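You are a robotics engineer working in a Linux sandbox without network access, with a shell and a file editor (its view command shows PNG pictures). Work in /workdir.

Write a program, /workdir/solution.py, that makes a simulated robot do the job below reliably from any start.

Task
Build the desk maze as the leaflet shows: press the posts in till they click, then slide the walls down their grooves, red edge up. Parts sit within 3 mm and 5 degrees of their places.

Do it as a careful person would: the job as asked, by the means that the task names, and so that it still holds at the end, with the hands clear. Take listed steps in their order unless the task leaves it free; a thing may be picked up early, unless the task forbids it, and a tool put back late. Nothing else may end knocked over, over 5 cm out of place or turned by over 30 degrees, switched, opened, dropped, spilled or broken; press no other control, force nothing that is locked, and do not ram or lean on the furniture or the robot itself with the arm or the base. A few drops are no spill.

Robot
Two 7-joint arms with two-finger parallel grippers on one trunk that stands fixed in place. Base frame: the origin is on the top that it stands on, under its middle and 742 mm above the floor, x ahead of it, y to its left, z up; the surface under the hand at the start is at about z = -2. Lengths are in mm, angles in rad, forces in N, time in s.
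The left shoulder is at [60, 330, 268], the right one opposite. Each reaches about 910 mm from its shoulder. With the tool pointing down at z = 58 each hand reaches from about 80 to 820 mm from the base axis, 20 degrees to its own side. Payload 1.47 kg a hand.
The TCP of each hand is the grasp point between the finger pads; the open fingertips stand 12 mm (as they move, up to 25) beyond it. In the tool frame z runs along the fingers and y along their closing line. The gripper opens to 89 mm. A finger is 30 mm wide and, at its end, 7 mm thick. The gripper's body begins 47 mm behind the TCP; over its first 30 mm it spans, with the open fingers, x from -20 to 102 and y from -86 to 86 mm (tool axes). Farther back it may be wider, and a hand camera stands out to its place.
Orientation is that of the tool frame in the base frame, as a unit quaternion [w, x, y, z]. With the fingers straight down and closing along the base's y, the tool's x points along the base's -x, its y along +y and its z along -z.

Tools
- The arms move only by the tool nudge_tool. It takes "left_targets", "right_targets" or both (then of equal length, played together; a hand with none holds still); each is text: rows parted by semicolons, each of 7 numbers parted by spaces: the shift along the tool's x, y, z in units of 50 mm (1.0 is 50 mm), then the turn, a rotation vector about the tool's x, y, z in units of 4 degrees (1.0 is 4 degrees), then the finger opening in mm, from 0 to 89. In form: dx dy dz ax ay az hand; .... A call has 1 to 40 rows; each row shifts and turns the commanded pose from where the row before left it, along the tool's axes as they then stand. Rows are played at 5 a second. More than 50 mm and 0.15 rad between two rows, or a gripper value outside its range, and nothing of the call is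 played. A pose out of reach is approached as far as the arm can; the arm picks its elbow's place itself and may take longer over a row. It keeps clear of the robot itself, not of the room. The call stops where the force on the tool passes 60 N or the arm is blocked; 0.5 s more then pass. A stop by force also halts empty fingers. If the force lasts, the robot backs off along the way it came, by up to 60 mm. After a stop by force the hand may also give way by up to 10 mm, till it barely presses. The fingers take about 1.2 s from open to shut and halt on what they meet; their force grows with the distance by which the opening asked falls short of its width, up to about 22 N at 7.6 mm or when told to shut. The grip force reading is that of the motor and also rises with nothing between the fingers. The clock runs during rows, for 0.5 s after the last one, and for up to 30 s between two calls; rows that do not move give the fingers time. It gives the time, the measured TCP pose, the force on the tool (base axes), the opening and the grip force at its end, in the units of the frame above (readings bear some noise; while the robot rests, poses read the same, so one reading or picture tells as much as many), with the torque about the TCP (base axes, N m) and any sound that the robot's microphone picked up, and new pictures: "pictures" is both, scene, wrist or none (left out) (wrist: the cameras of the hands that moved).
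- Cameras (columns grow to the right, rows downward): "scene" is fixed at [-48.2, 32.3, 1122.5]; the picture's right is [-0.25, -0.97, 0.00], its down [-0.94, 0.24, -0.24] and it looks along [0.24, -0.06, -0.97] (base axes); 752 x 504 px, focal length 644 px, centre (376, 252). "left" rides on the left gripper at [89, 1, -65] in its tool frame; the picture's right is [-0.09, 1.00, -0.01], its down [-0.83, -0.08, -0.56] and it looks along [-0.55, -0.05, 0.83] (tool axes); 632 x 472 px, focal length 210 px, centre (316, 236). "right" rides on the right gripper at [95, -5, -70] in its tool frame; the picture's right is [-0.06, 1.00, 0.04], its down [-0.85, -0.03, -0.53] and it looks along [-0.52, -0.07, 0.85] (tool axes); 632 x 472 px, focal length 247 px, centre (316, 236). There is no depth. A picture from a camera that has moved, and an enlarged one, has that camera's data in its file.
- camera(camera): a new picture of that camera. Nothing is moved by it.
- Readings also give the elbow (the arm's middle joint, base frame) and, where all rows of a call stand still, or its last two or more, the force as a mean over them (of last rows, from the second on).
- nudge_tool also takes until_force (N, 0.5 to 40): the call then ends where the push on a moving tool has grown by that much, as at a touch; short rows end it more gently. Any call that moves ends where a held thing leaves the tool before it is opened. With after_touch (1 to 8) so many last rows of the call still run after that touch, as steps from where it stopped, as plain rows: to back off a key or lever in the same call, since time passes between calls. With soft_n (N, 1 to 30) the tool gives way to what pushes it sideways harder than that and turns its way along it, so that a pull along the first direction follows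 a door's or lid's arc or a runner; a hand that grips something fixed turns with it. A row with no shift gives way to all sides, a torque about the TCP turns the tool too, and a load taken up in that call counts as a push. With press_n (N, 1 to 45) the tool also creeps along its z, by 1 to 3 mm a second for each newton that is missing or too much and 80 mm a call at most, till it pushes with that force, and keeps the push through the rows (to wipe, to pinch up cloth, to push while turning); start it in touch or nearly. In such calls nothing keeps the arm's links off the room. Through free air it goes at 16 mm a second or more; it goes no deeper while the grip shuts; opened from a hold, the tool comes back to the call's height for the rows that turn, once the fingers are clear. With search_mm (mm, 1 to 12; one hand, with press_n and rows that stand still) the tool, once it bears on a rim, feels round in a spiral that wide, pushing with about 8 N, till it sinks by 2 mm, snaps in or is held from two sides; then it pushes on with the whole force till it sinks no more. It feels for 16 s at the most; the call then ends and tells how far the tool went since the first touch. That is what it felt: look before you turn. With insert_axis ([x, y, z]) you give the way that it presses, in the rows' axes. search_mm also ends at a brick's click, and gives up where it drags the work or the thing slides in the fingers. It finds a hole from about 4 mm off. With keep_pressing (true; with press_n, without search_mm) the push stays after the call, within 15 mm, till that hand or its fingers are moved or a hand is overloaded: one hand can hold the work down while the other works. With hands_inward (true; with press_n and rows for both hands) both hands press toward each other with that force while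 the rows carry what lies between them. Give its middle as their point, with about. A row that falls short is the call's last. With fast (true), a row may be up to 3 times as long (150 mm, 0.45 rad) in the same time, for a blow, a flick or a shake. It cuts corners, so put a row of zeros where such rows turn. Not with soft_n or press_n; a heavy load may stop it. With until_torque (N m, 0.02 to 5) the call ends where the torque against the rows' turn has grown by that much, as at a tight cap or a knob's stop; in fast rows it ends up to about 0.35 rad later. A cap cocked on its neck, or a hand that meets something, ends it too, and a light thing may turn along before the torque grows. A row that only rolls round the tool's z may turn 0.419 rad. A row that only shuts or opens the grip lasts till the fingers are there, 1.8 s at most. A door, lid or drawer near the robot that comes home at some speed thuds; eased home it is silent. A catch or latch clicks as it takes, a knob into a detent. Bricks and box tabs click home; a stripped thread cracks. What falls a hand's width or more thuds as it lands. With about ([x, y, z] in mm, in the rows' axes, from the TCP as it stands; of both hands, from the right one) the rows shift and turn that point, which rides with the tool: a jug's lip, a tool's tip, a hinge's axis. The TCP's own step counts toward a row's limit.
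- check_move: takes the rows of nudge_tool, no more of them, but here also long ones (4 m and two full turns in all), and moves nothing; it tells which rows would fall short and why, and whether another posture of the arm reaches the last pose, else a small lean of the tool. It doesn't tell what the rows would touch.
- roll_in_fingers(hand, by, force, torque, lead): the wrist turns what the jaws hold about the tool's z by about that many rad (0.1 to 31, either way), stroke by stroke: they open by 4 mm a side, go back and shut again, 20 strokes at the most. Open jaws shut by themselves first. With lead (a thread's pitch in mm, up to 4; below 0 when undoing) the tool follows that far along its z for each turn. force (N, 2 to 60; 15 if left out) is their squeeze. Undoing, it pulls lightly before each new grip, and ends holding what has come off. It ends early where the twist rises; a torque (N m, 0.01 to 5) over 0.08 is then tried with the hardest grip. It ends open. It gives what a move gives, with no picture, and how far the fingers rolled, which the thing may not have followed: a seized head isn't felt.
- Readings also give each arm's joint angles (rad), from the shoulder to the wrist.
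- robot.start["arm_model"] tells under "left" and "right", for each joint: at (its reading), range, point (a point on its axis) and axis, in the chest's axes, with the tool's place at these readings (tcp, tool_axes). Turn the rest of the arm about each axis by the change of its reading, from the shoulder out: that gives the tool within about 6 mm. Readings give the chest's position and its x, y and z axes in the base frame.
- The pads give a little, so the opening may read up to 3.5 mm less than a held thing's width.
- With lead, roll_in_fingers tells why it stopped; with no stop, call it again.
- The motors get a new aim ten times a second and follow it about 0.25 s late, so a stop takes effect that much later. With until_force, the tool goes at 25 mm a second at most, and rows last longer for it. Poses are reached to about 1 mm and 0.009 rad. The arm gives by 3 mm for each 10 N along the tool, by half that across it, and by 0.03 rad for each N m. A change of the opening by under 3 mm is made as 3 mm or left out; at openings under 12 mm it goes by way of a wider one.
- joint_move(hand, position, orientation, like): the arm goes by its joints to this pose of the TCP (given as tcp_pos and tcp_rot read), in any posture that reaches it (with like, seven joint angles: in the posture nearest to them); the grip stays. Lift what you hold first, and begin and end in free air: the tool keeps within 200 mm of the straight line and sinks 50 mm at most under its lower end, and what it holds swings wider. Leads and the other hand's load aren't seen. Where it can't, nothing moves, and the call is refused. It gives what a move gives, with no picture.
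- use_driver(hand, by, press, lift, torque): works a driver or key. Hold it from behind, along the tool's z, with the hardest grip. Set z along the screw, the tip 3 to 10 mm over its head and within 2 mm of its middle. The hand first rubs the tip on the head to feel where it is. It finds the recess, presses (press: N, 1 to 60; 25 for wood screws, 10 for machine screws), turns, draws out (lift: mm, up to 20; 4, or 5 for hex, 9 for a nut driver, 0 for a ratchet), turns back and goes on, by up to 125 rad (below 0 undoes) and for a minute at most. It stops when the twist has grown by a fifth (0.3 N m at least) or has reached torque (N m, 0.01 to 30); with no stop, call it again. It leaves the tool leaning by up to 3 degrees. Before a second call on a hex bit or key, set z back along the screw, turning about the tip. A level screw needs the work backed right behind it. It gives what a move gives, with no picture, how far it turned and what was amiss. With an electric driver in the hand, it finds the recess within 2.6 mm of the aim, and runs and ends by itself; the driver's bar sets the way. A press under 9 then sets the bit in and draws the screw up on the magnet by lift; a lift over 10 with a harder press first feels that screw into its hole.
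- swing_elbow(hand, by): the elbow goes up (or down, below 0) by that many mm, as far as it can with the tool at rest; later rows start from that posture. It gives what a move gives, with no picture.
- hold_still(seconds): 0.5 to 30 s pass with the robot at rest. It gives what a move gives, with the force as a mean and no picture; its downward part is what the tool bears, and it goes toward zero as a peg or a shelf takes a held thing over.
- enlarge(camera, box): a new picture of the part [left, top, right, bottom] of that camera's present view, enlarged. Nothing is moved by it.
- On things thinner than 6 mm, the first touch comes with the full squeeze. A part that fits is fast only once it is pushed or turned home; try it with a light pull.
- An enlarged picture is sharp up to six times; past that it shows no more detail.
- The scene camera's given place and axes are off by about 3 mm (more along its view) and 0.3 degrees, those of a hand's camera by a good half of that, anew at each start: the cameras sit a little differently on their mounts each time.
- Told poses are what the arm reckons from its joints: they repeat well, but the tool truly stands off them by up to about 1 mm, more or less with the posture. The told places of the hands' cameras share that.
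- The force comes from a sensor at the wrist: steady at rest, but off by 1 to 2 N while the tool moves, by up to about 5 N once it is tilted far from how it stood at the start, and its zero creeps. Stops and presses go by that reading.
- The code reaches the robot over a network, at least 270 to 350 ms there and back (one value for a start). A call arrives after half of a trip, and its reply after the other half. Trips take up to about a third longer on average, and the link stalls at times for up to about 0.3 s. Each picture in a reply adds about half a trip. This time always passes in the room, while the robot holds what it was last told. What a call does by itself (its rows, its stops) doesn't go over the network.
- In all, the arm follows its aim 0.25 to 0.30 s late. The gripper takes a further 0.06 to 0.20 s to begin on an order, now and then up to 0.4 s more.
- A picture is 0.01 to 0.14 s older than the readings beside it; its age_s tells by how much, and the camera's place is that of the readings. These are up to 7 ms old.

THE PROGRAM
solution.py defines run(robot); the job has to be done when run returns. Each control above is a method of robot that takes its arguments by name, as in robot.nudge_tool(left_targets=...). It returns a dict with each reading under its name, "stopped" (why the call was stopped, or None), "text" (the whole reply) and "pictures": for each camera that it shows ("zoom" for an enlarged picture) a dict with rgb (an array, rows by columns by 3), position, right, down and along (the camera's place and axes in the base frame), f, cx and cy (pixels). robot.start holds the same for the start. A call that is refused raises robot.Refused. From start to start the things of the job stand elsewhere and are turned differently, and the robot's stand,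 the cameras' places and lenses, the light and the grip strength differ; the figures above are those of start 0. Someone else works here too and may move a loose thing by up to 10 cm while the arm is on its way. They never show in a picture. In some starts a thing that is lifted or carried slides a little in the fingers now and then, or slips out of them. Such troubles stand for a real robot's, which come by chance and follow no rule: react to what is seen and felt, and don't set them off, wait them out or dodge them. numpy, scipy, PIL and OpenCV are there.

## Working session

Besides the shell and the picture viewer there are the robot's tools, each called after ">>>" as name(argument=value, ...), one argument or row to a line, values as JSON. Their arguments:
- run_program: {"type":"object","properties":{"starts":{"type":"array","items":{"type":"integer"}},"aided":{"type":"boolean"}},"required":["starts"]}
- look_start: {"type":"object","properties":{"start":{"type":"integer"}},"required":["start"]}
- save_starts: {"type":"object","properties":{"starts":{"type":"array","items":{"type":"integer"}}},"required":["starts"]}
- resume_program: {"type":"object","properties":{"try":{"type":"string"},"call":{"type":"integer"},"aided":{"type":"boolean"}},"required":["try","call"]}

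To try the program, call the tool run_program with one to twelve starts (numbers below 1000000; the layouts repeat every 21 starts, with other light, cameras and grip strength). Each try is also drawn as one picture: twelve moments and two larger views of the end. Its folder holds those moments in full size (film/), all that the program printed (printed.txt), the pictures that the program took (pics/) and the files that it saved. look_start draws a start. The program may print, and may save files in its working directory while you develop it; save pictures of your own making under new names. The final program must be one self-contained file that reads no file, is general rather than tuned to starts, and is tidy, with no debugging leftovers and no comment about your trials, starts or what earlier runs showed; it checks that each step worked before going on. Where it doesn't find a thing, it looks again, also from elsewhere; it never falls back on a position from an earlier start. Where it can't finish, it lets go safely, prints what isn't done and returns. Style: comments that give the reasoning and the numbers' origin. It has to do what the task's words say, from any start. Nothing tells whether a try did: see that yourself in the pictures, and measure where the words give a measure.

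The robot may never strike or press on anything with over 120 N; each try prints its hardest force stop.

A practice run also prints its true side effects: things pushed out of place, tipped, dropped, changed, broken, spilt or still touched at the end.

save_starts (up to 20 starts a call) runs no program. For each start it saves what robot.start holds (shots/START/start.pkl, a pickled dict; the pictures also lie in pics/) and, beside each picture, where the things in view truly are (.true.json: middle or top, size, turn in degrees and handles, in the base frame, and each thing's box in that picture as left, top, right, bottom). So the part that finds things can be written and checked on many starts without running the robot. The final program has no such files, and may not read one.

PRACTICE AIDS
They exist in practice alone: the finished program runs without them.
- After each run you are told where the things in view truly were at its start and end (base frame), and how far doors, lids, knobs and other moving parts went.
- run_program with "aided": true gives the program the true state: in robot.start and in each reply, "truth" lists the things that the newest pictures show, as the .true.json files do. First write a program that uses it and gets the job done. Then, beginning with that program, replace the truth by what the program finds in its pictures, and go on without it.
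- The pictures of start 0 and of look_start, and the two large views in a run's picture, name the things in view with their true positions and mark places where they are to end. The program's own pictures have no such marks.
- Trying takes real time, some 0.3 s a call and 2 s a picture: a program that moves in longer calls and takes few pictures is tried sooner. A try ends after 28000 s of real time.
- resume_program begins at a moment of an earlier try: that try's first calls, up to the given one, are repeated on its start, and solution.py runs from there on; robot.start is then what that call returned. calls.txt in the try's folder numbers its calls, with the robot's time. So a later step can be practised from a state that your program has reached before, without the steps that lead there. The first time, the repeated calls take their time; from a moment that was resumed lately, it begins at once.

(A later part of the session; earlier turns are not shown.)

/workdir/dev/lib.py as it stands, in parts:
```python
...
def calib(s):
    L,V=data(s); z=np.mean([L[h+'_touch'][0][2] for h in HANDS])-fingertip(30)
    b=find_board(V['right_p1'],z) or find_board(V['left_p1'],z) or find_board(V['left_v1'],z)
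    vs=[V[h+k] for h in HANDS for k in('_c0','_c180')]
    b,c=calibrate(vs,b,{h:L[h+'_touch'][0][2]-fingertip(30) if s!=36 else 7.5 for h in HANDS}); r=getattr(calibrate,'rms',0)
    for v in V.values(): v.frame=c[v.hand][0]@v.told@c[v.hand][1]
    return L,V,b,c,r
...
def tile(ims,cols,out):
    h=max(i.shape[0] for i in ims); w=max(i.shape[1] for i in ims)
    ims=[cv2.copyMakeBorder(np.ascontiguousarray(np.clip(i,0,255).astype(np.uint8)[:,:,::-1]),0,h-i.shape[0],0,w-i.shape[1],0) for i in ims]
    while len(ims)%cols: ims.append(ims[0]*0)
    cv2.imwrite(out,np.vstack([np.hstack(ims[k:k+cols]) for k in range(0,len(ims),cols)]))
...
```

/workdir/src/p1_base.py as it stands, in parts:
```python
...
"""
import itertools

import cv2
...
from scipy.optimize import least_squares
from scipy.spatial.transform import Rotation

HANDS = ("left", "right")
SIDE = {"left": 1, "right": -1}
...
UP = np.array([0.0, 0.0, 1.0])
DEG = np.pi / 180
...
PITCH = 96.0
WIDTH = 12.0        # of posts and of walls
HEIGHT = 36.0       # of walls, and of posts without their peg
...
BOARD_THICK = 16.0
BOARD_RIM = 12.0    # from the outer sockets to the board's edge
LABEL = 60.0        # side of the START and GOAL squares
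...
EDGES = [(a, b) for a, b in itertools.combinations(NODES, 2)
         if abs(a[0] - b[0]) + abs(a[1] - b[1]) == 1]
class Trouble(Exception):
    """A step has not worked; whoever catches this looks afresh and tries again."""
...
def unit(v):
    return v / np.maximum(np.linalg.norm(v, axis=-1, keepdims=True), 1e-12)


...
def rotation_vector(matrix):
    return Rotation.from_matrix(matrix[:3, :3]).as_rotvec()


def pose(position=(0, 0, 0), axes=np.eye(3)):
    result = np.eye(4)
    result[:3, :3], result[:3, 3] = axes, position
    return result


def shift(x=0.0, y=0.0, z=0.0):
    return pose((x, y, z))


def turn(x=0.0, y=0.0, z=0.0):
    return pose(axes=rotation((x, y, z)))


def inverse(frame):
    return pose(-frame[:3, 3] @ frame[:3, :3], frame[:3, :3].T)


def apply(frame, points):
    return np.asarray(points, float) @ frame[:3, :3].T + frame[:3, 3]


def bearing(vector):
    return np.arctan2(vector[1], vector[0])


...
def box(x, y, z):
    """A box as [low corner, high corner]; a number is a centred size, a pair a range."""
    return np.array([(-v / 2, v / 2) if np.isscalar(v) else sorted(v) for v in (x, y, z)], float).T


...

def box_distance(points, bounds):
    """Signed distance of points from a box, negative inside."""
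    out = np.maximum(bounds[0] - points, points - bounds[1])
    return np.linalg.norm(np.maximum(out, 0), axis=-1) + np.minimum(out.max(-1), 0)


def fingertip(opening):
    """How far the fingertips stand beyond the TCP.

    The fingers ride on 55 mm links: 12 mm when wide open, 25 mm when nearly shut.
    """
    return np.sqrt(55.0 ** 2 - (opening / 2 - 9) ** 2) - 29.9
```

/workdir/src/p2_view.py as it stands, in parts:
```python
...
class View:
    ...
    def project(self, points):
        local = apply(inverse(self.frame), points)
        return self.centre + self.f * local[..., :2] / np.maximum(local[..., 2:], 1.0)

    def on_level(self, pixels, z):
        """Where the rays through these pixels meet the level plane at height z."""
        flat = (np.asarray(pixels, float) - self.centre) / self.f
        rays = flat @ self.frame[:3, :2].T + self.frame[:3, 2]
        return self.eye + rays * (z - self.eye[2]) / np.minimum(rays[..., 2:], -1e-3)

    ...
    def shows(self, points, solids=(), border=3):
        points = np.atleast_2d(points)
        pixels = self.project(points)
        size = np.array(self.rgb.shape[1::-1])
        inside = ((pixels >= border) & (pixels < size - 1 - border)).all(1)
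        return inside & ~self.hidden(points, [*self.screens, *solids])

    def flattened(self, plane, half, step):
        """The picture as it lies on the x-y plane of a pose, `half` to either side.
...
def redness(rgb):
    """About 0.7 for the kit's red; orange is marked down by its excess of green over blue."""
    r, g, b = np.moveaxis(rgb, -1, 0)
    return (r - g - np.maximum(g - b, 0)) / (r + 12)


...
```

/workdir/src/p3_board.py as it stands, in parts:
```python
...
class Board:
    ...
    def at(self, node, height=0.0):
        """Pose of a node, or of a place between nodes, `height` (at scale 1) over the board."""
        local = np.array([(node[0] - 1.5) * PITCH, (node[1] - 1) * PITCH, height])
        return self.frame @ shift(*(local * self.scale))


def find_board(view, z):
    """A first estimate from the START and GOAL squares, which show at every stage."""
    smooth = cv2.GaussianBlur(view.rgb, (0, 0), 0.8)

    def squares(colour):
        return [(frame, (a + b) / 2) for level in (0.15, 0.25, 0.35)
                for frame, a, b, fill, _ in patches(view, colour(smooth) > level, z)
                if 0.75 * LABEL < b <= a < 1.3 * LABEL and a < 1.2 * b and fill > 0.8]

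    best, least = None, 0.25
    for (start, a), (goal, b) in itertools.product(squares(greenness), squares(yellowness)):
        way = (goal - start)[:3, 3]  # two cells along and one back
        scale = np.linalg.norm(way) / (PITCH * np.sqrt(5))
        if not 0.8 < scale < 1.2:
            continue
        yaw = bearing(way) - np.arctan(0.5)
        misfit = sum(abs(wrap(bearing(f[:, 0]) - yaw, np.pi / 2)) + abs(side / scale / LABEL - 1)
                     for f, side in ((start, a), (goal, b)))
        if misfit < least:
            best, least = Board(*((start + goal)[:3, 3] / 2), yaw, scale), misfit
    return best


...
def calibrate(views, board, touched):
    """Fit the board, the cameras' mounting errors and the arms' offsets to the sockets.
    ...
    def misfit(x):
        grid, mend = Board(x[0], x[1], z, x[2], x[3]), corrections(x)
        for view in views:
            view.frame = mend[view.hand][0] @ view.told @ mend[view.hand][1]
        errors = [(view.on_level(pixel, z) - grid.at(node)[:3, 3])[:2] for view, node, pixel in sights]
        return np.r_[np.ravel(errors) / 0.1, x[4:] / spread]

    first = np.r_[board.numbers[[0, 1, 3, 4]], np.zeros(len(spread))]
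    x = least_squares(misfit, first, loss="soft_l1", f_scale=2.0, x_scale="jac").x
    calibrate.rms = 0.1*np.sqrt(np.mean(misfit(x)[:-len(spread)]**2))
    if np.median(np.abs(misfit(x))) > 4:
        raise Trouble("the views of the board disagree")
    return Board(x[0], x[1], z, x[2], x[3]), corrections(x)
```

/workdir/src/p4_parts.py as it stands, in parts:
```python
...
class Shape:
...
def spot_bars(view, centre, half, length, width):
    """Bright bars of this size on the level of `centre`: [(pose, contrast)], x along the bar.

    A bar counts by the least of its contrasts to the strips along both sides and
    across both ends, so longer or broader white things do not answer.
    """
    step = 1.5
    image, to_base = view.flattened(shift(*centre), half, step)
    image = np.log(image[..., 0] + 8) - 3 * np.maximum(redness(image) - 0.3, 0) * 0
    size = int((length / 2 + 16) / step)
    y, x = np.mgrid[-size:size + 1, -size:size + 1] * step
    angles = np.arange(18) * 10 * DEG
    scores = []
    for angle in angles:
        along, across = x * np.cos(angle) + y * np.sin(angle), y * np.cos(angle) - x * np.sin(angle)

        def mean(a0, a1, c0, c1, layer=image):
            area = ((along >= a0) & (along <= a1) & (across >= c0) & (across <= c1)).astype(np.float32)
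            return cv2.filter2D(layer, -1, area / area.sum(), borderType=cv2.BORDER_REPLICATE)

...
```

View /workdir/view/a.png

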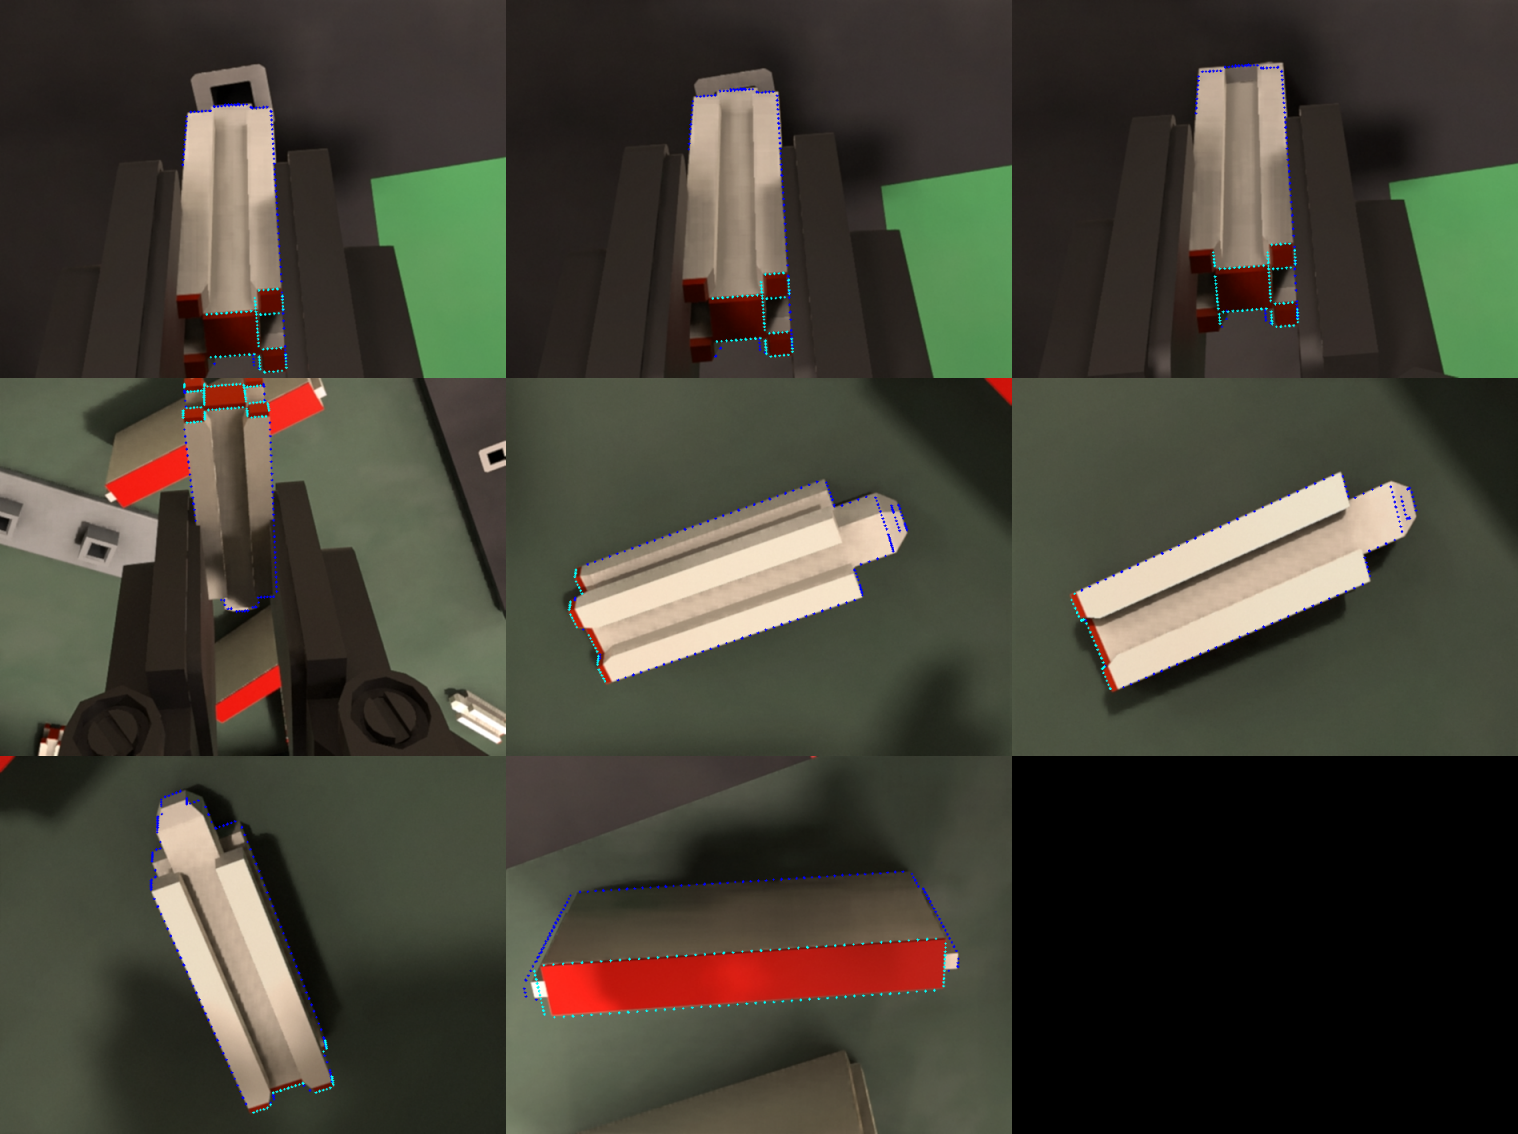

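```bash
cd /workdir && python - <<'EOF'
import re
p='src/p3_board.py'; s=open(p).read()
s=s.replace('''def find_board(view, z):
    """A first estimate from the START and GOAL squares, which show at every stage."""''','''def find_board(view, z, least=0.8, most=1.2):
    """A first estimate, at a scale in this range, from the START and GOAL squares."""''')
s=s.replace("if 0.75 * LABEL < b <= a < 1.3 * LABEL and a < 1.2 * b and fill > 0.8]","if least * LABEL < b <= a < most * LABEL and a < 1.2 * b and fill > 0.8]")
s=s.replace("best, least = None, 0.25","best, limit = None, 0.25").replace("if not 0.8 < scale < 1.2:","if not least < scale < most:")
s=s.replace("if misfit < least:\n            best, least =","if misfit < limit:\n            best, limit =")
s=s.replace("    calibrate.rms = 0.1*np.sqrt(np.mean(misfit(x)[:-len(spread)]**2))\n","")
s+='''

# ------------------------------------------------------------------------ the leaflet

def find_leaflet(first, second, table):
    """The leaning sheet as (pose, box), from the print that two views have in common.

    The origin is on the sheet's foot line; y runs up the sheet and z out of its face.
    """
    sift = cv2.SIFT_create()
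    features = [sift.detectAndCompute(view.rgb.mean(2).astype(np.uint8), None) for view in (first, second)]
    points = []
    for match in cv2.BFMatcher(crossCheck=True).match(features[0][1], features[1][1]):
        a = first.rays(features[0][0][match.queryIdx].pt)
        b = second.rays(features[1][0][match.trainIdx].pt)
        s, t = np.linalg.lstsq(np.column_stack([a, -b]), second.eye - first.eye, rcond=None)[0]
        point = first.eye + s * a
        if np.linalg.norm(second.eye + t * b - point) < 2 and 150 < s < 700 and point[2] > table + 1.3 * HEIGHT:
            points.append(point)
    if len(points) < 25:
        raise Trouble("the leaflet is not to be seen")
    points = np.array(points)
    trios = np.random.default_rng(0).choice(points, (200, 3))
    normals = np.cross(trios[:, 1] - trios[:, 0], trios[:, 2] - trios[:, 0])
    on_plane = np.abs(np.einsum("knd,kd->kn", points - trios[:, :1], unit(normals))) < 3
    points = points[on_plane[np.argmax(on_plane.sum(1) * normals.any(1))]]
    middle = points.mean(0)
    out = np.linalg.svd(points - middle)[2][2]
    out *= np.sign(out @ (first.eye - middle))
    along = unit(np.cross(UP, out))
    upward = np.cross(out, along)
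    sheet = pose(middle - upward * (middle[2] - table) / upward[2], np.column_stack([along, upward, out]))
    x, y, _ = apply(inverse(sheet), points).T
    blank = 30  # the paper reaches about this far past the outermost print that is matched
    return sheet, box((x.min() - blank, x.max() + blank), (0, y.max() + blank), (-20, 0))


def read_plan(view, sheet):
    """The edges of the grid that carry a wall in the leaflet's view "from above"."""
    page = copy.copy(view)
    page.frame = inverse(sheet) @ view.frame
    plan = find_board(page, 0.0, 0.15, 0.5)
    if plan is None:
        raise Trouble("the leaflet's plan is not to be seen")
    drawn = []
    for a, b in EDGES:
        middle = plan.at(np.add(a, b) / 2) @ turn(z=bearing(np.subtract(b, a)))
        strip, _ = page.flattened(middle, np.array([PITCH / 4, WIDTH]) * plan.scale, plan.scale)
        if redness(strip).mean(1).max() > 0.35:
            drawn.append((a, b))
    return drawn


def leaflet_step(edge):
    """The leaflet's step for a wall: inner walls, then the back, the sides and the front."""
    column, row = np.add(*edge) / 2
    return 4 if row == 2 else 6 if row == 0 else 5 if column in (0, 3) else 3
'''
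open(p,'w').write(s)
p='src/p2_view.py'; s=open(p).read()
s=s.replace('''    def on_level(self, pixels, z):
        """Where the rays through these pixels meet the level plane at height z."""
        flat = (np.asarray(pixels, float) - self.centre) / self.f
        rays = flat @ self.frame[:3, :2].T + self.frame[:3, 2]
''','''    def rays(self, pixels):
        return (np.asarray(pixels, float) - self.centre) / self.f @ self.frame[:3, :2].T + self.frame[:3, 2]

    def on_level(self, pixels, z):
        """Where the rays through these pixels meet the level plane at height z."""
        rays = self.rays(pixels)
''')
open(p,'w').write(s)
p='src/p1_base.py'; s=open(p).read(); s=s.replace("import itertools\n","import copy\nimport itertools\n"); open(p,'w').write(s)
EOF
cd dev; cat > t4.py <<'EOF'
from lib import *
C={}
for s in range(21,42):
    L,V,b,c,r=calib(s)
    try:
        sh,bx=find_leaflet(V['right_leaf'],V['right_v1'] if 0 else V['right_c0'],b.table)
        d=inverse(b.frame)@sh
        print(s,(d[0,3]+bx[:,0]).round(),d[1,3].round(),bx[1,1].round(),(rotation_vector(d)/DEG).round(1),end=' ')
        C[s]=(b.numbers,c,sh,bx)
        for k in('right_leaf','right_leafz'):
            try: e=read_plan(V[k],sh); print(len(e),[x for x in e if leaflet_step(x)==3],end=' ')
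            except Trouble as x: print('-',end=' ')
        print()
    except Trouble as x: print(s,x)
pickle.dump(C,open('../data/calib.pkl','wb'))
EOF
python t4.py
```

```text
21 [-139.  219.] 122.0 180.0 [52.7  0.2  0.5] 12 [((1, 0), (1, 1)), ((2, 1), (2, 2))] 10 [((1, 0), (1, 1)), ((2, 1), (2, 2))] 
22 [-163.  237.] 165.0 173.0 [59.9  0.4  0.7] 12 [((1, 0), (1, 1)), ((2, 1), (2, 2))] - 
23 [-197.  201.] 155.0 173.0 [58.9  3.5  6.1] - 12 [((1, 0), (1, 1)), ((2, 1), (2, 2))] 
24 the leaflet is not to be seen
25 [-196.   44.] 155.0 173.0 [59.7 -0.7 -1.1] 12 [((1, 0), (1, 1)), ((2, 1), (2, 2))] - 
26 the leaflet is not to be seen
27 [-150.  108.] 191.0 155.0 [59.1 -0.1 -0.2] 12 [((1, 0), (1, 1)), ((2, 1), (2, 2))] 12 [((1, 0), (1, 1)), ((2, 1), (2, 2))] 
28 [-197.  214.] 150.0 171.0 [58.7 -3.8 -6.7] 12 [((1, 0), (1, 1)), ((2, 1), (2, 2))] 12 [((1, 0), (1, 1)), ((2, 1), (2, 2))] 
29 [-220.  224.] 158.0 184.0 [56.7 -2.6 -4.9] 12 [((1, 0), (1, 1)), ((2, 1), (2, 2))] 12 [((1, 0), (1, 1)), ((2, 1), (2, 2))] 
30 [-223.  119.] 175.0 164.0 [62.5 -0.7 -1.1] 12 [((1, 0), (1, 1)), ((2, 1), (2, 2))] 12 [((1, 0), (1, 1)), ((2, 1), (2, 2))] 
31 [-238.  203.] 175.0 175.0 [58.4 -0.6 -1.1] 12 [((1, 0), (1, 1)), ((2, 1), (2, 2))] - 
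32 [-145.  132.] 165.0 175.0 [58.5  0.6  1.1] 12 [((1, 0), (1, 1)), ((2, 1), (2, 2))] 12 [((1, 0), (1, 1)), ((2, 1), (2, 2))] 
33 [-180.  137.] 122.0 173.0 [57.9  0.1  0.1] 12 [((1, 0), (1, 1)), ((2, 1), (2, 2))] - 
34 the leaflet is not to be seen
35 [-175.  218.] 159.0 184.0 [60.6 -0.5 -0.9] - 12 [((1, 0), (1, 1)), ((2, 1), (2, 2))] 
36 [-158.  203.] 168.0 177.0 [59.7 -0.6 -1. ] - 12 [((1, 0), (1, 1)), ((2, 1), (2, 2))] 
37 [-236.  231.] 156.0 181.0 [59.5 -1.1 -1.9] 12 [((1, 0), (1, 1)), ((2, 1), (2, 2))] 12 [((1, 0), (1, 1)), ((2, 1), (2, 2))] 
38 the leaflet is not to be seen
39 [-129.  133.] 170.0 169.0 [59.6 -0.6 -1. ] 12 [((1, 0), (1, 1)), ((2, 1), (2, 2))] 12 [((1, 0), (1, 1)), ((2, 1), (2, 2))] 
40 the leaflet is not to be seen
41 [-240.  209.] 153.0 187.0 [59.1 -0.3 -0.5] 12 [((1, 0), (1, 1)), ((2, 1), (2, 2))] 12 [((1, 0), (1, 1)), ((2, 1), (2, 2))] 
```

```bash
cd /workdir/dev; cat > t5.py <<'EOF'
from lib import *
ims=[]
for s in (21,25,30):
    L,V,b,c,r=calib(s)
    for k in('left_v1','right_v2'):
        im,tb=V[k].flattened(b.frame@shift(z=b.table-b.z),(640,360),1.7); im=np.ascontiguousarray(im)
        for y in(-300,-200,-100,0,100,200,300): cv2.line(im,(0,int((y+360)/1.7)),(2000,int((y+360)/1.7)),(0,255,255),1)
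        for x in range(-600,601,200): cv2.line(im,(int((x+640)/1.7),0),(int((x+640)/1.7),2000),(0,255,255),1)
        ims.append(im[::-1])
tile(ims,2,'../view/a.png')
EOF
python t5.py
```

```text
(no output)
```

View /workdir/view/a.png

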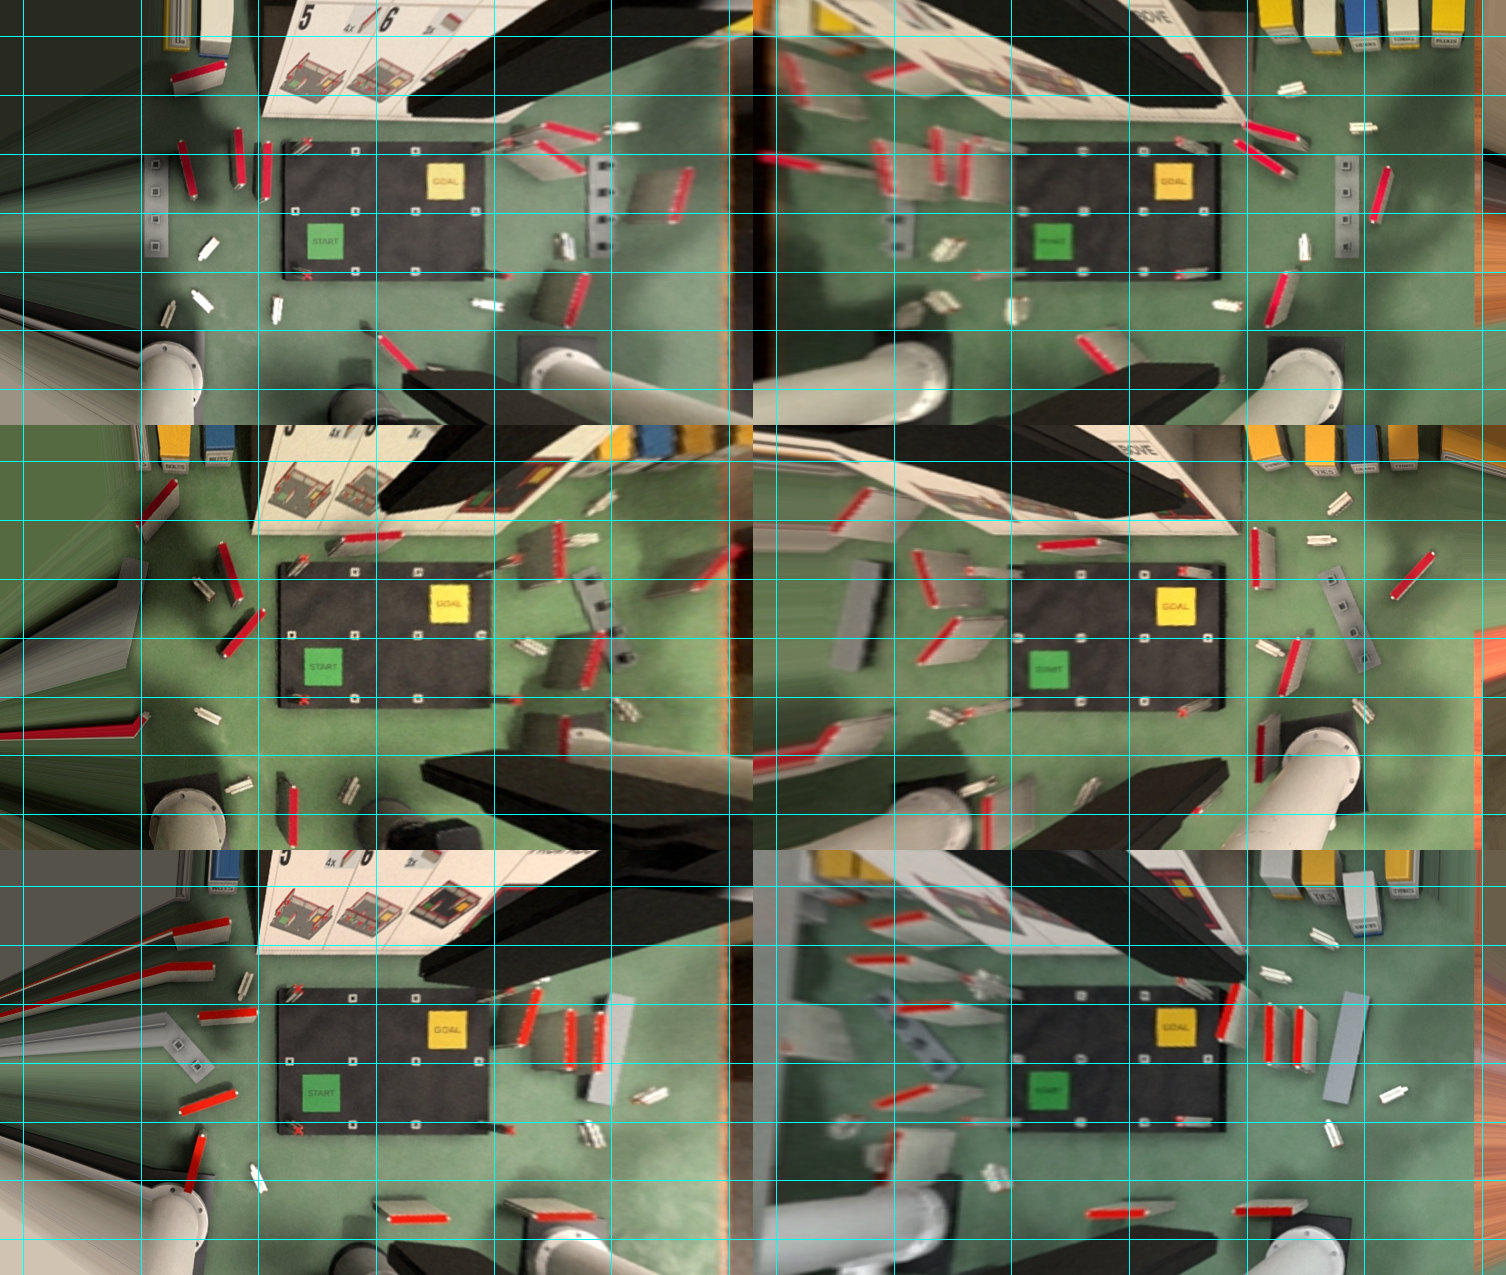

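```bash
cd /workdir/dev; cat > t6.py <<'EOF'
from lib import *
def tint(rgb):
    logs=np.log(rgb+6); return logs[...,[0,2]]-logs[...,[1]]
def bare(view,board):
    sm=cv2.GaussianBlur(view.rgb,(0,0),1.0); t=tint(sm)
    ring=apply(board.frame,[(x,y,board.table-board.z) for x in range(-450,451,15) for y in range(-180,150,15) if abs(x)>200 or y<-140])
    px=view.project(ring[view.shows(ring)]).round().astype(int)
    m=np.median(t[px[:,1],px[:,0]],0); d=np.linalg.norm(t-m,axis=2)
    return d,m
ims=[]
for s in (21,25,30,34,27,38):
    L,V,b,c,r=calib(s); acc=None
    for k in('left_v2','left_v1','right_v2','right_v1','right_p1','left_c180'):
        v=copy.copy(V[k]); d,m=bare(v,b); print(s,k,m,end=';'); d[[0,-1]]=1; d[:,[0,-1]]=1; v.rgb=d
        im,_=v.flattened(shift(300,0,b.table),(420,760),2.0); acc=im if acc is None else np.minimum(acc,im)
    print()
    ims.append(np.dstack([np.clip(acc*1000,0,255),(acc>0.11)*200,(acc>0.07)*255]).transpose(1,0,2)[::-1,::-1])
tile(ims,2,'../view/a.png')
EOF
python t6.py
```

```text
21 left_v2 [-0.11 -0.19];21 left_v1 [-0.11 -0.19];21 right_v2 [-0.16 -0.28];21 right_v1 [-0.17 -0.28];21 right_p1 [-0.16 -0.28];21 left_c180 [-0.12 -0.2 ];
25 left_v2 [-0.13 -0.36];25 left_v1 [-0.14 -0.37];25 right_v2 [-0.12 -0.32];25 right_v1 [-0.13 -0.33];25 right_p1 [-0.13 -0.33];25 left_c180 [-0.15 -0.39];
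30 left_v2 [-0.12 -0.22];30 left_v1 [-0.12 -0.22];30 right_v2 [-0.2  -0.18];30 right_v1 [-0.2  -0.18];30 right_p1 [-0.2  -0.18];30 left_c180 [-0.13 -0.23];
34 left_v2 [-0.15 -0.2 ];34 left_v1 [-0.16 -0.2 ];34 right_v2 [-0.17 -0.19];34 right_v1 [-0.17 -0.19];34 right_p1 [-0.17 -0.19];34 left_c180 [-0.17 -0.2 ];
27 left_v2 [-0.2  -0.27];27 left_v1 [-0.21 -0.27];27 right_v2 [-0.19 -0.29];27 right_v1 [-0.19 -0.3 ];27 right_p1 [-0.19 -0.29];27 left_c180 [-0.21 -0.27];
38 left_v2 [-0.11 -0.25];38 left_v1 [-0.12 -0.26];38 right_v2 [-0.11 -0.24];38 right_v1 [-0.12 -0.24];38 right_p1 [-0.12 -0.25];38 left_c180 [-0.13 -0.27];
```

View /workdir/view/a.png

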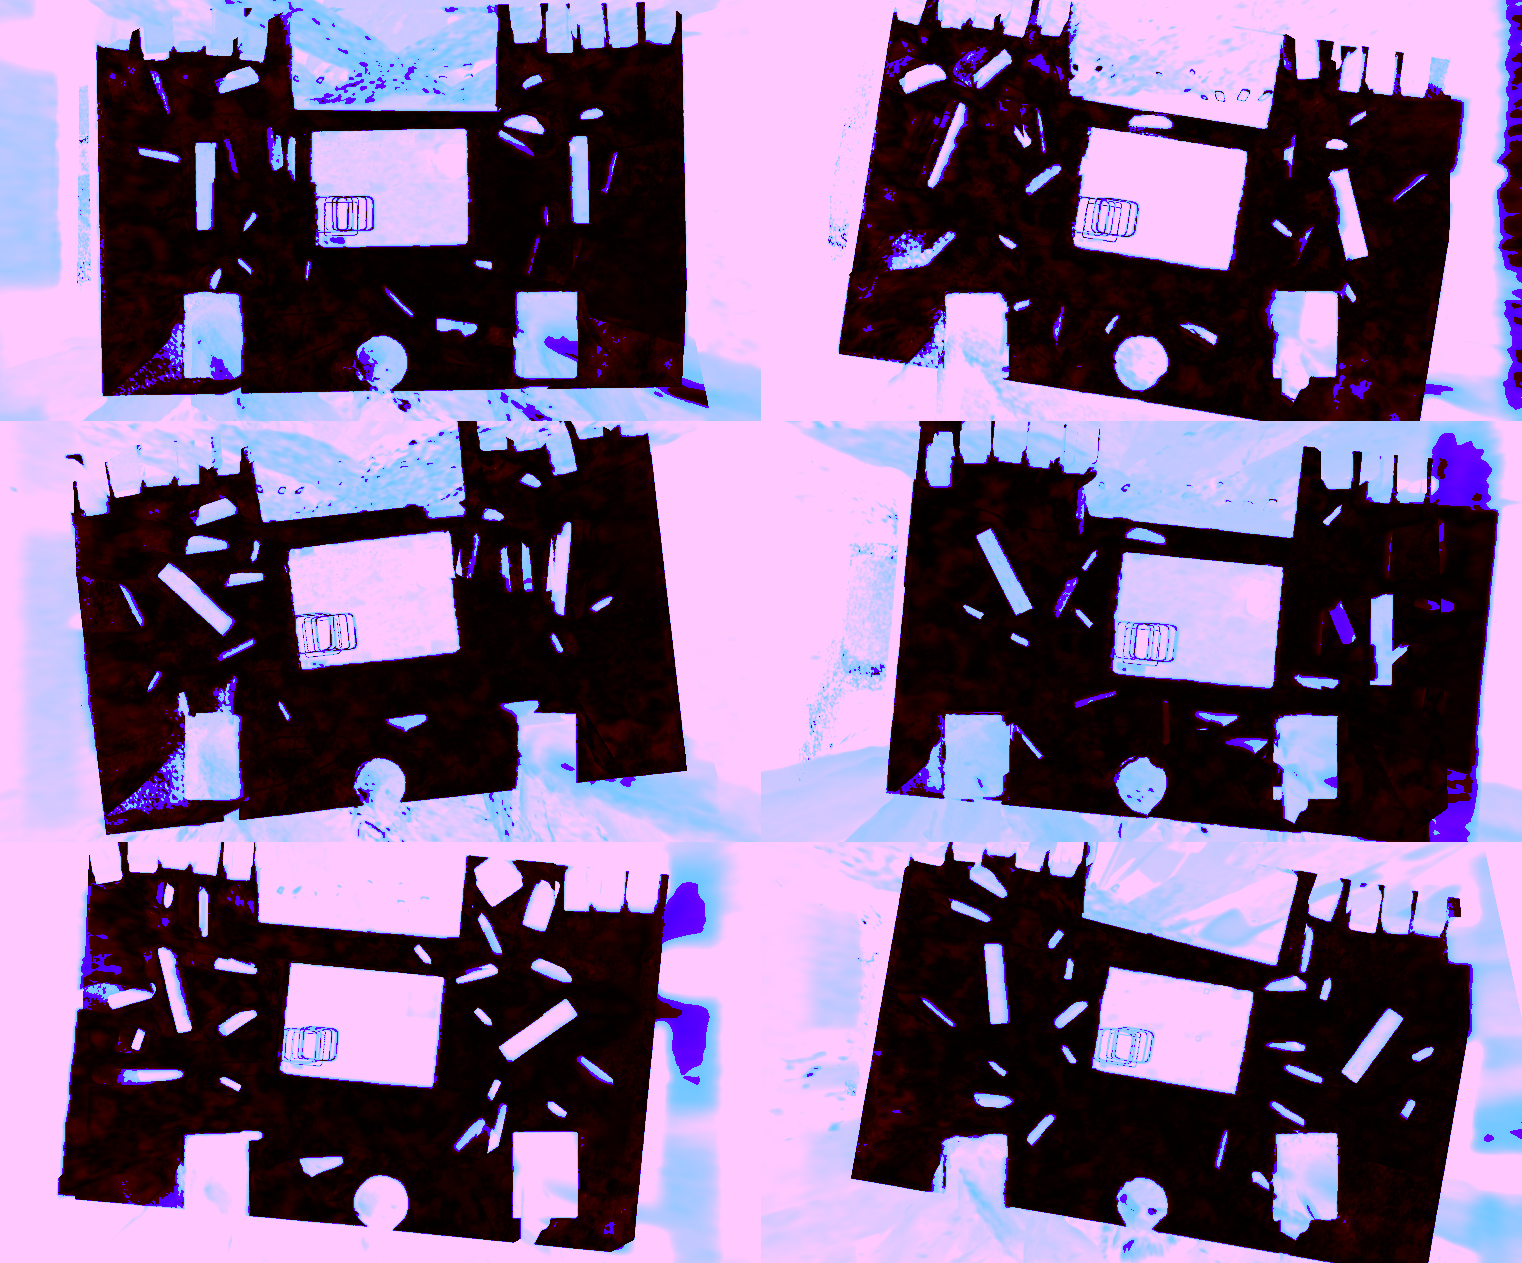

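```bash
cd /workdir && python - <<'EOF'
p='src/p3_board.py'; s=open(p).read()
a=s.index('# ------------------------------------------------------------------------ the leaflet'); b=s.index('def read_plan')
s=s[:a]+'''# ------------------------------------------------------------ the mat and the leaflet

class Mat:
    """A map of where the table's mat has been seen bare. All else may be in the way."""

    STEP, HALF = 2.0, np.array([800.0, 500.0])

    def __init__(self, board):
        self.plane = board.frame @ shift(z=board.table - board.z)
        self.seen = np.zeros((2 * self.HALF[::-1] / self.STEP + 1).astype(int), bool)
        self.tints = {}

    def add(self, view):
        logs = np.log(cv2.GaussianBlur(view.rgb, (0, 0), 1.0) + 6)
        tint = logs[..., [0, 2]] - logs[..., [1]]
        if view.hand not in self.tints:  # each camera has its own cast; most of what surrounds the board is mat
            ring = apply(self.plane, [(x, y, 0) for x in range(-450, 451, 15) for y in range(-180, 150, 15)
                                      if abs(x) > 2.2 * PITCH])
            columns, rows = view.project(ring[view.shows(ring)]).astype(int).T
            self.tints[view.hand] = np.median(tint[rows, columns], 0)
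        mask = copy.copy(view)
        alike = np.linalg.norm(tint - self.tints[view.hand], axis=2) < 0.09  # grey is 0.2 or more away
        mask.rgb = np.pad(alike[1:-1, 1:-1], 1).astype(np.float32)
        self.seen |= ndimage.binary_opening(mask.flattened(self.plane, self.HALF, self.STEP)[0] > 0.5)

    def bare(self, points):
        """The share of these points that stand over bare mat."""
        cells = np.round((apply(inverse(self.plane), points)[:, :2] + self.HALF) / self.STEP).astype(int)
        columns, rows = np.clip(cells, 0, np.subtract(self.seen.shape[::-1], 1)).T
        return self.seen[rows, columns].mean()


def find_leaflet(mat):
    """The sheet behind the board as (pose, box), from the mat that it covers.

    The origin is on the sheet's foot line; y runs up the sheet and z out of its face.
    """
    def covered(frame, x, y):
        return mat.bare(apply(frame, [(x, y + depth, 0) for depth in range(0, 60, 2)])) < 0.1

    # A part in front of the sheet spoils a few of these, hence the median fit.
    across = np.arange(-150, 151, 10)
    foot = [next((y for y in range(int(1.35 * PITCH), 400, 2) if covered(mat.plane, x, y)), 400) for x in across]
    slope, distance = siegelslopes(foot, across)
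    line = mat.plane @ shift(y=distance + 3) @ turn(z=np.arctan(slope))
    ends = [next((x for x in range(0, 400 * side, 2 * side) if not covered(line, x, 8)), 0) for side in (-1, 1)]
    if ends[1] - ends[0] < 300:
        raise Trouble("the leaflet is not to be seen")
    return line @ turn(x=LEAFLET_SLOPE), box(ends, (0, (ends[1] - ends[0]) / np.sqrt(2)), (-60, 0))


'''+s[b:]
open(p,'w').write(s)
p='src/p1_base.py'; s=open(p).read()
s=s.replace("from scipy.spatial.transform import Rotation\n","from scipy.spatial.transform import Rotation\nfrom scipy.stats import siegelslopes\n")
s=s.replace("BOARD_RIM = 12.0 ","BOARD_RIM = 19.0 ").replace("GOAL squares\n","GOAL squares\nLEAFLET_SLOPE = 60 * DEG  # of the leaflet's stand; the sheet has the A format, lying\n",1)
a=s.index('def box_distance'); b=s.index('def fingertip')
s=s[:a]+'''def grown(solid, margin):
    return solid[0], solid[1] + [[-margin], [margin]]


def rod(start, end, radius):
    """A round bar as solids, (pose, box): four slabs that make an octagon."""
    length = np.linalg.norm(np.subtract(end, start))
    along = np.subtract(end, start) / length
    across = unit(np.cross(along, np.eye(3)[np.abs(along).argmin()]))
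    frame = pose(start, np.column_stack([across, np.cross(along, across), along]))
    return [(frame @ turn(z=k * np.pi / 4), box(2 * radius, 0.8 * radius, (0, length))) for k in range(4)]


def clearance(these, those):
    """The least gap between two lists of solids by separating axes; negative if they overlap."""
    def unpack(solids):
        frames, bounds = (np.array(column) for column in zip(*solids))
        axes = frames[:, :3, :3].transpose(0, 2, 1)
        middles = frames[:, :3, 3] + np.einsum("nk,nkd->nd", bounds.mean(1), axes)
        return middles, axes, axes * (bounds[:, 1] - bounds[:, 0])[..., None] / 2

    (middle_a, axes_a, half_a), (middle_b, axes_b, half_b) = unpack(these), unpack(those)
    between = middle_a[:, None] - middle_b
    rough = (np.abs(between) - np.abs(half_a).sum(1)[:, None] - np.abs(half_b).sum(1)).max(2)
    a, b = np.nonzero(rough <= max(rough.min(), 30))  # gaps over 30 mm need not be exact
    crossed = np.cross(axes_a[a][:, :, None], axes_b[b][:, None]).reshape(-1, 9, 3)
    axes = np.concatenate([axes_a[a], axes_b[b], unit(crossed + 1e-6)], 1)
    spans = np.abs(axes @ np.concatenate([half_a[a], half_b[b]], 1).transpose(0, 2, 1)).sum(2)
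    return min((np.abs(np.einsum("nkd,nd->nk", axes, between[a, b])) - spans).max(1).min(), 30)


'''+s[b:]
open(p,'w').write(s)
p='src/p4_parts.py'; s=open(p).read()
s=s.replace(" - 3 * np.maximum(redness(image) - 0.3, 0) * 0","").replace("c0, c1, layer=image):","c0, c1):").replace("cv2.filter2D(layer,","cv2.filter2D(image,")
open(p,'w').write(s)
EOF
cd dev; cat > t4.py <<'EOF'
from lib import *
for s in range(21,42):
    L,V,b,c,r=calib(s); m=Mat(b)
    for k in('left_v2','left_v1','right_v2','right_v1','right_c0','left_c0','right_c180','left_c180'): m.add(V[k])
    try:
        sh,bx=find_leaflet(m)
        d=inverse(b.frame)@sh
        print(s,(d[0,3]+bx[:,0]).round(),d[1,3].round(),bx[1,1].round(),round(bearing(d[:,0])/DEG,1),round(b.scale,3),end=' ')
        for k in('right_leaf','right_leafz'):
            try: e=read_plan(V[k],sh); print(len(e),[x for x in e if leaflet_step(x)==3]==[((1, 0), (1, 1)), ((2, 1), (2, 2))],end=' ')
            except Trouble as x: print('-',end=' ')
        print()
    except Trouble as x: print(s,x)
EOF
python t4.py
```

```text
21 the leaflet is not to be seen
22 [-226.  224.] 174.0 318.0 -0.0 0.98 12 True - 
23 the leaflet is not to be seen
24 [-236.  178.] 190.0 293.0 0.0 0.932 - 12 True 
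25 the leaflet is not to be seen
26 the leaflet is not to be seen
27 [-228.  178.] 190.0 287.0 0.4 0.984 12 True 12 True 
28 [-138.  206.] 173.0 243.0 -6.2 1.031 12 True 12 True 
29 [-132.  222.] 176.0 250.0 -3.9 0.979 12 True 12 True 
30 [-130.  188.] 182.0 225.0 -0.0 1.071 12 True 12 True 
31 [-218.  218.] 174.0 308.0 0.0 1.035 12 True - 
32 [-196.  214.] 179.0 290.0 2.2 0.96 12 True 12 True 
33 [-170.  234.] 142.0 286.0 0.0 1.056 12 True - 
34 [-170.  180.] 186.0 247.0 0.0 1.077 12 True - 
35 the leaflet is not to be seen
36 the leaflet is not to be seen
37 the leaflet is not to be seen
38 [-220.  182.] 178.0 284.0 -4.0 0.938 12 True - 
39 [-214.  212.] 178.0 301.0 0.0 1.027 12 True 12 True 
40 the leaflet is not to be seen
41 the leaflet is not to be seen
```

```bash
cd /workdir/dev; cat > t7.py <<'EOF'
from lib import *
ims=[]
for s in (21,23,25,26,28,33,35,36,40):
    L,V,b,c,r=calib(s); m=Mat(b); ch=[]
    for ks in(('left_v2','right_v2'),('left_v1','right_v1'),('right_c0','left_c0','right_c180','left_c180')):
        m.seen[:]=0
        for k in ks: m.add(V[k])
        ch.append(m.seen*255.)
    ims.append(np.dstack(ch)[::-1][50:300,150:650])
tile(ims,3,'../view/a.png')
EOF
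python t7.py
```

```text
(no output)
```

View /workdir/view/a.png

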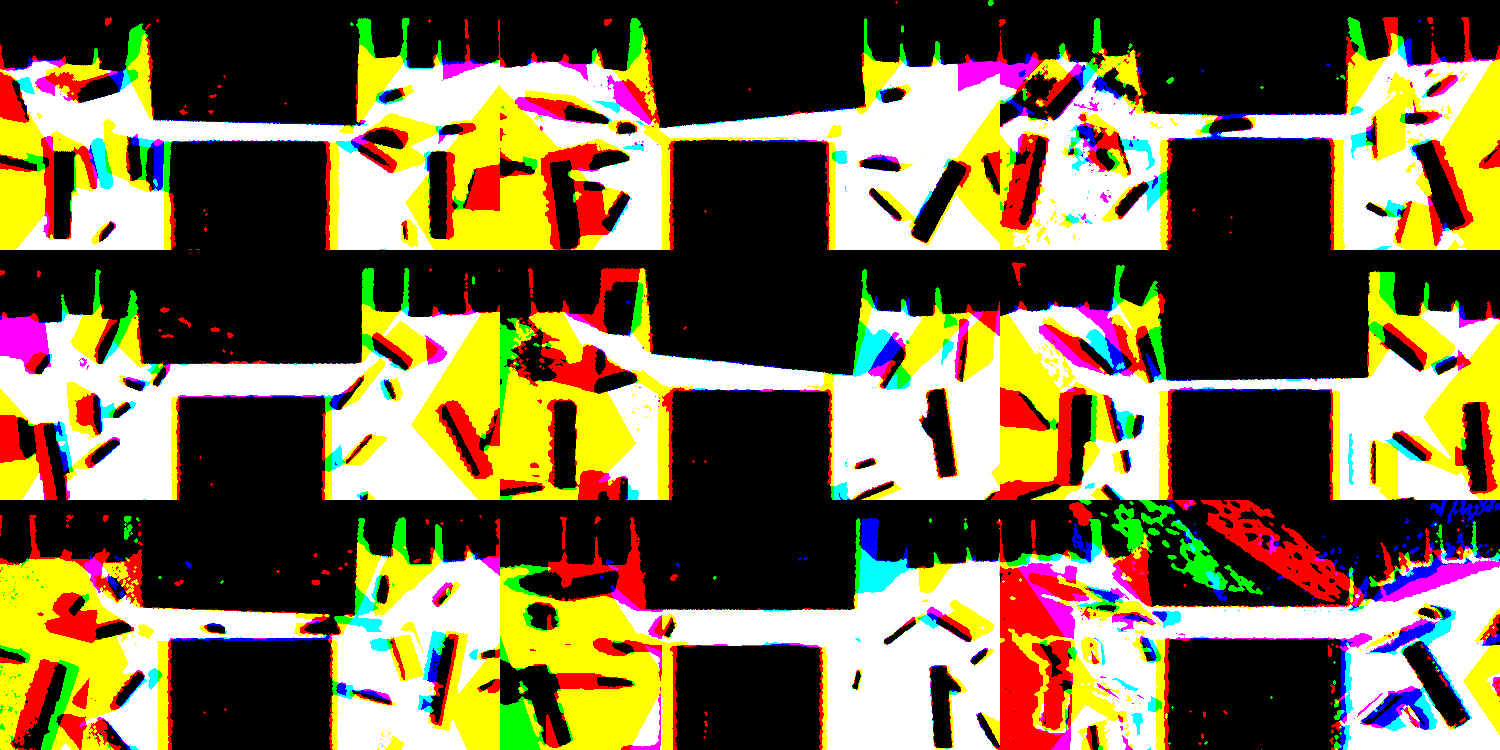

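```bash
cd /workdir && python - <<'EOF'
p='src/p3_board.py'; s=open(p).read()
a=s.index('    def covered(frame, x, y):'); b=s.index('    return line @ turn(x=LEAFLET_SLOPE)')
s=s[:a]+'''    def border(frame, across, start):
        """How sharply, and at which y of the frame, bare mat gives way to something long."""
        ys = np.arange(start, start + 300, 2.0)
        bare = mat.bare(apply(frame, np.stack(np.meshgrid(across, ys, 0.0), -1)))[..., 0].mean(1)
        return max((bare[k - 5:k].mean() - bare[k:k + 5].mean() - bare[k:k + 40].mean(), ys[k])
                   for k in range(5, len(ys) - 40))

    (sharpness, distance), yaw = max((border(mat.plane @ turn(z=yaw), np.arange(-170, 171, 4), PITCH), yaw)
                                     for yaw in np.arange(-20, 20.1, 0.5) * DEG)
    line = mat.plane @ turn(z=yaw) @ shift(y=distance)
    ends = [-side * border(line @ turn(z=side * np.pi / 2), -side * np.arange(-70, -4, 2), -330)[1]
            for side in (-1, 1)]
    if sharpness < 0.4:
        raise Trouble("the leaflet is not to be seen")
'''+s[b:]
s=s.replace('''        """The share of these points that stand over bare mat."""
        cells = np.round((apply(inverse(self.plane), points)[:, :2] + self.HALF) / self.STEP).astype(int)
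        columns, rows = np.clip(cells, 0, np.subtract(self.seen.shape[::-1], 1)).T
        return self.seen[rows, columns].mean()''','''        """Which of these points stand over bare mat."""
        cells = np.round((apply(inverse(self.plane), points)[..., :2] + self.HALF) / self.STEP).astype(int)
        cells = np.clip(cells, 0, np.subtract(self.seen.shape[::-1], 1))
        return self.seen[cells[..., 1], cells[..., 0]]''')
s=s.replace('''        mask.rgb = np.pad(''','''        alike &= logs[..., 1] > np.log(35)  # black has no tint to speak of
        mask.rgb = np.pad(''')
open(p,'w').write(s)
EOF
cd dev; python t4.py
```

```text
21 [-198.  210.] 158.0 288.0 -1.5 1.021 - 10 True 
22 [-226.  224.] 174.0 318.0 -0.0 0.98 12 True - 
23 [-184.  230.] 163.0 293.0 5.5 1.017 - 12 True 
24 [-236.  178.] 190.0 293.0 0.0 0.932 - 12 True 
25 [-216.  190.] 174.0 287.0 -0.0 1.072 12 True - 
26 [-218.  222.] 176.0 311.0 0.0 0.949 12 True - 
27 [-227.  177.] 190.0 286.0 1.0 0.984 12 True 12 True 
28 [-201.  205.] 171.0 287.0 -6.5 1.031 12 True 12 True 
29 [-204.  220.] 176.0 300.0 -4.0 0.979 12 True 12 True 
30 [-204.  204.] 184.0 288.0 -0.0 1.071 12 True 12 True 
31 [-220.  218.] 176.0 310.0 0.0 1.035 12 True - 
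32 [-196.  212.] 180.0 288.0 2.0 0.96 12 True 12 True 
33 [-169.  235.] 144.0 286.0 0.5 1.056 12 True - 
34 [-256.  178.] 186.0 307.0 -0.5 1.077 12 True - 
35 [-220.  206.] 180.0 301.0 -2.0 1.054 - 12 True 
36 [-212.  208.] 184.0 297.0 -0.0 0.963 - 12 True 
37 [-225.  223.] 168.0 317.0 -1.0 0.967 12 True 12 True 
38 [-222.  182.] 178.0 286.0 -4.0 0.938 12 True - 
39 [-214.  212.] 180.0 301.0 0.0 1.027 12 True 12 True 
40 [-202.  196.] 190.0 281.0 -0.0 1.082 - 12 True 
41 [-224.  226.] 174.0 318.0 -0.0 0.987 12 True 12 True 
```

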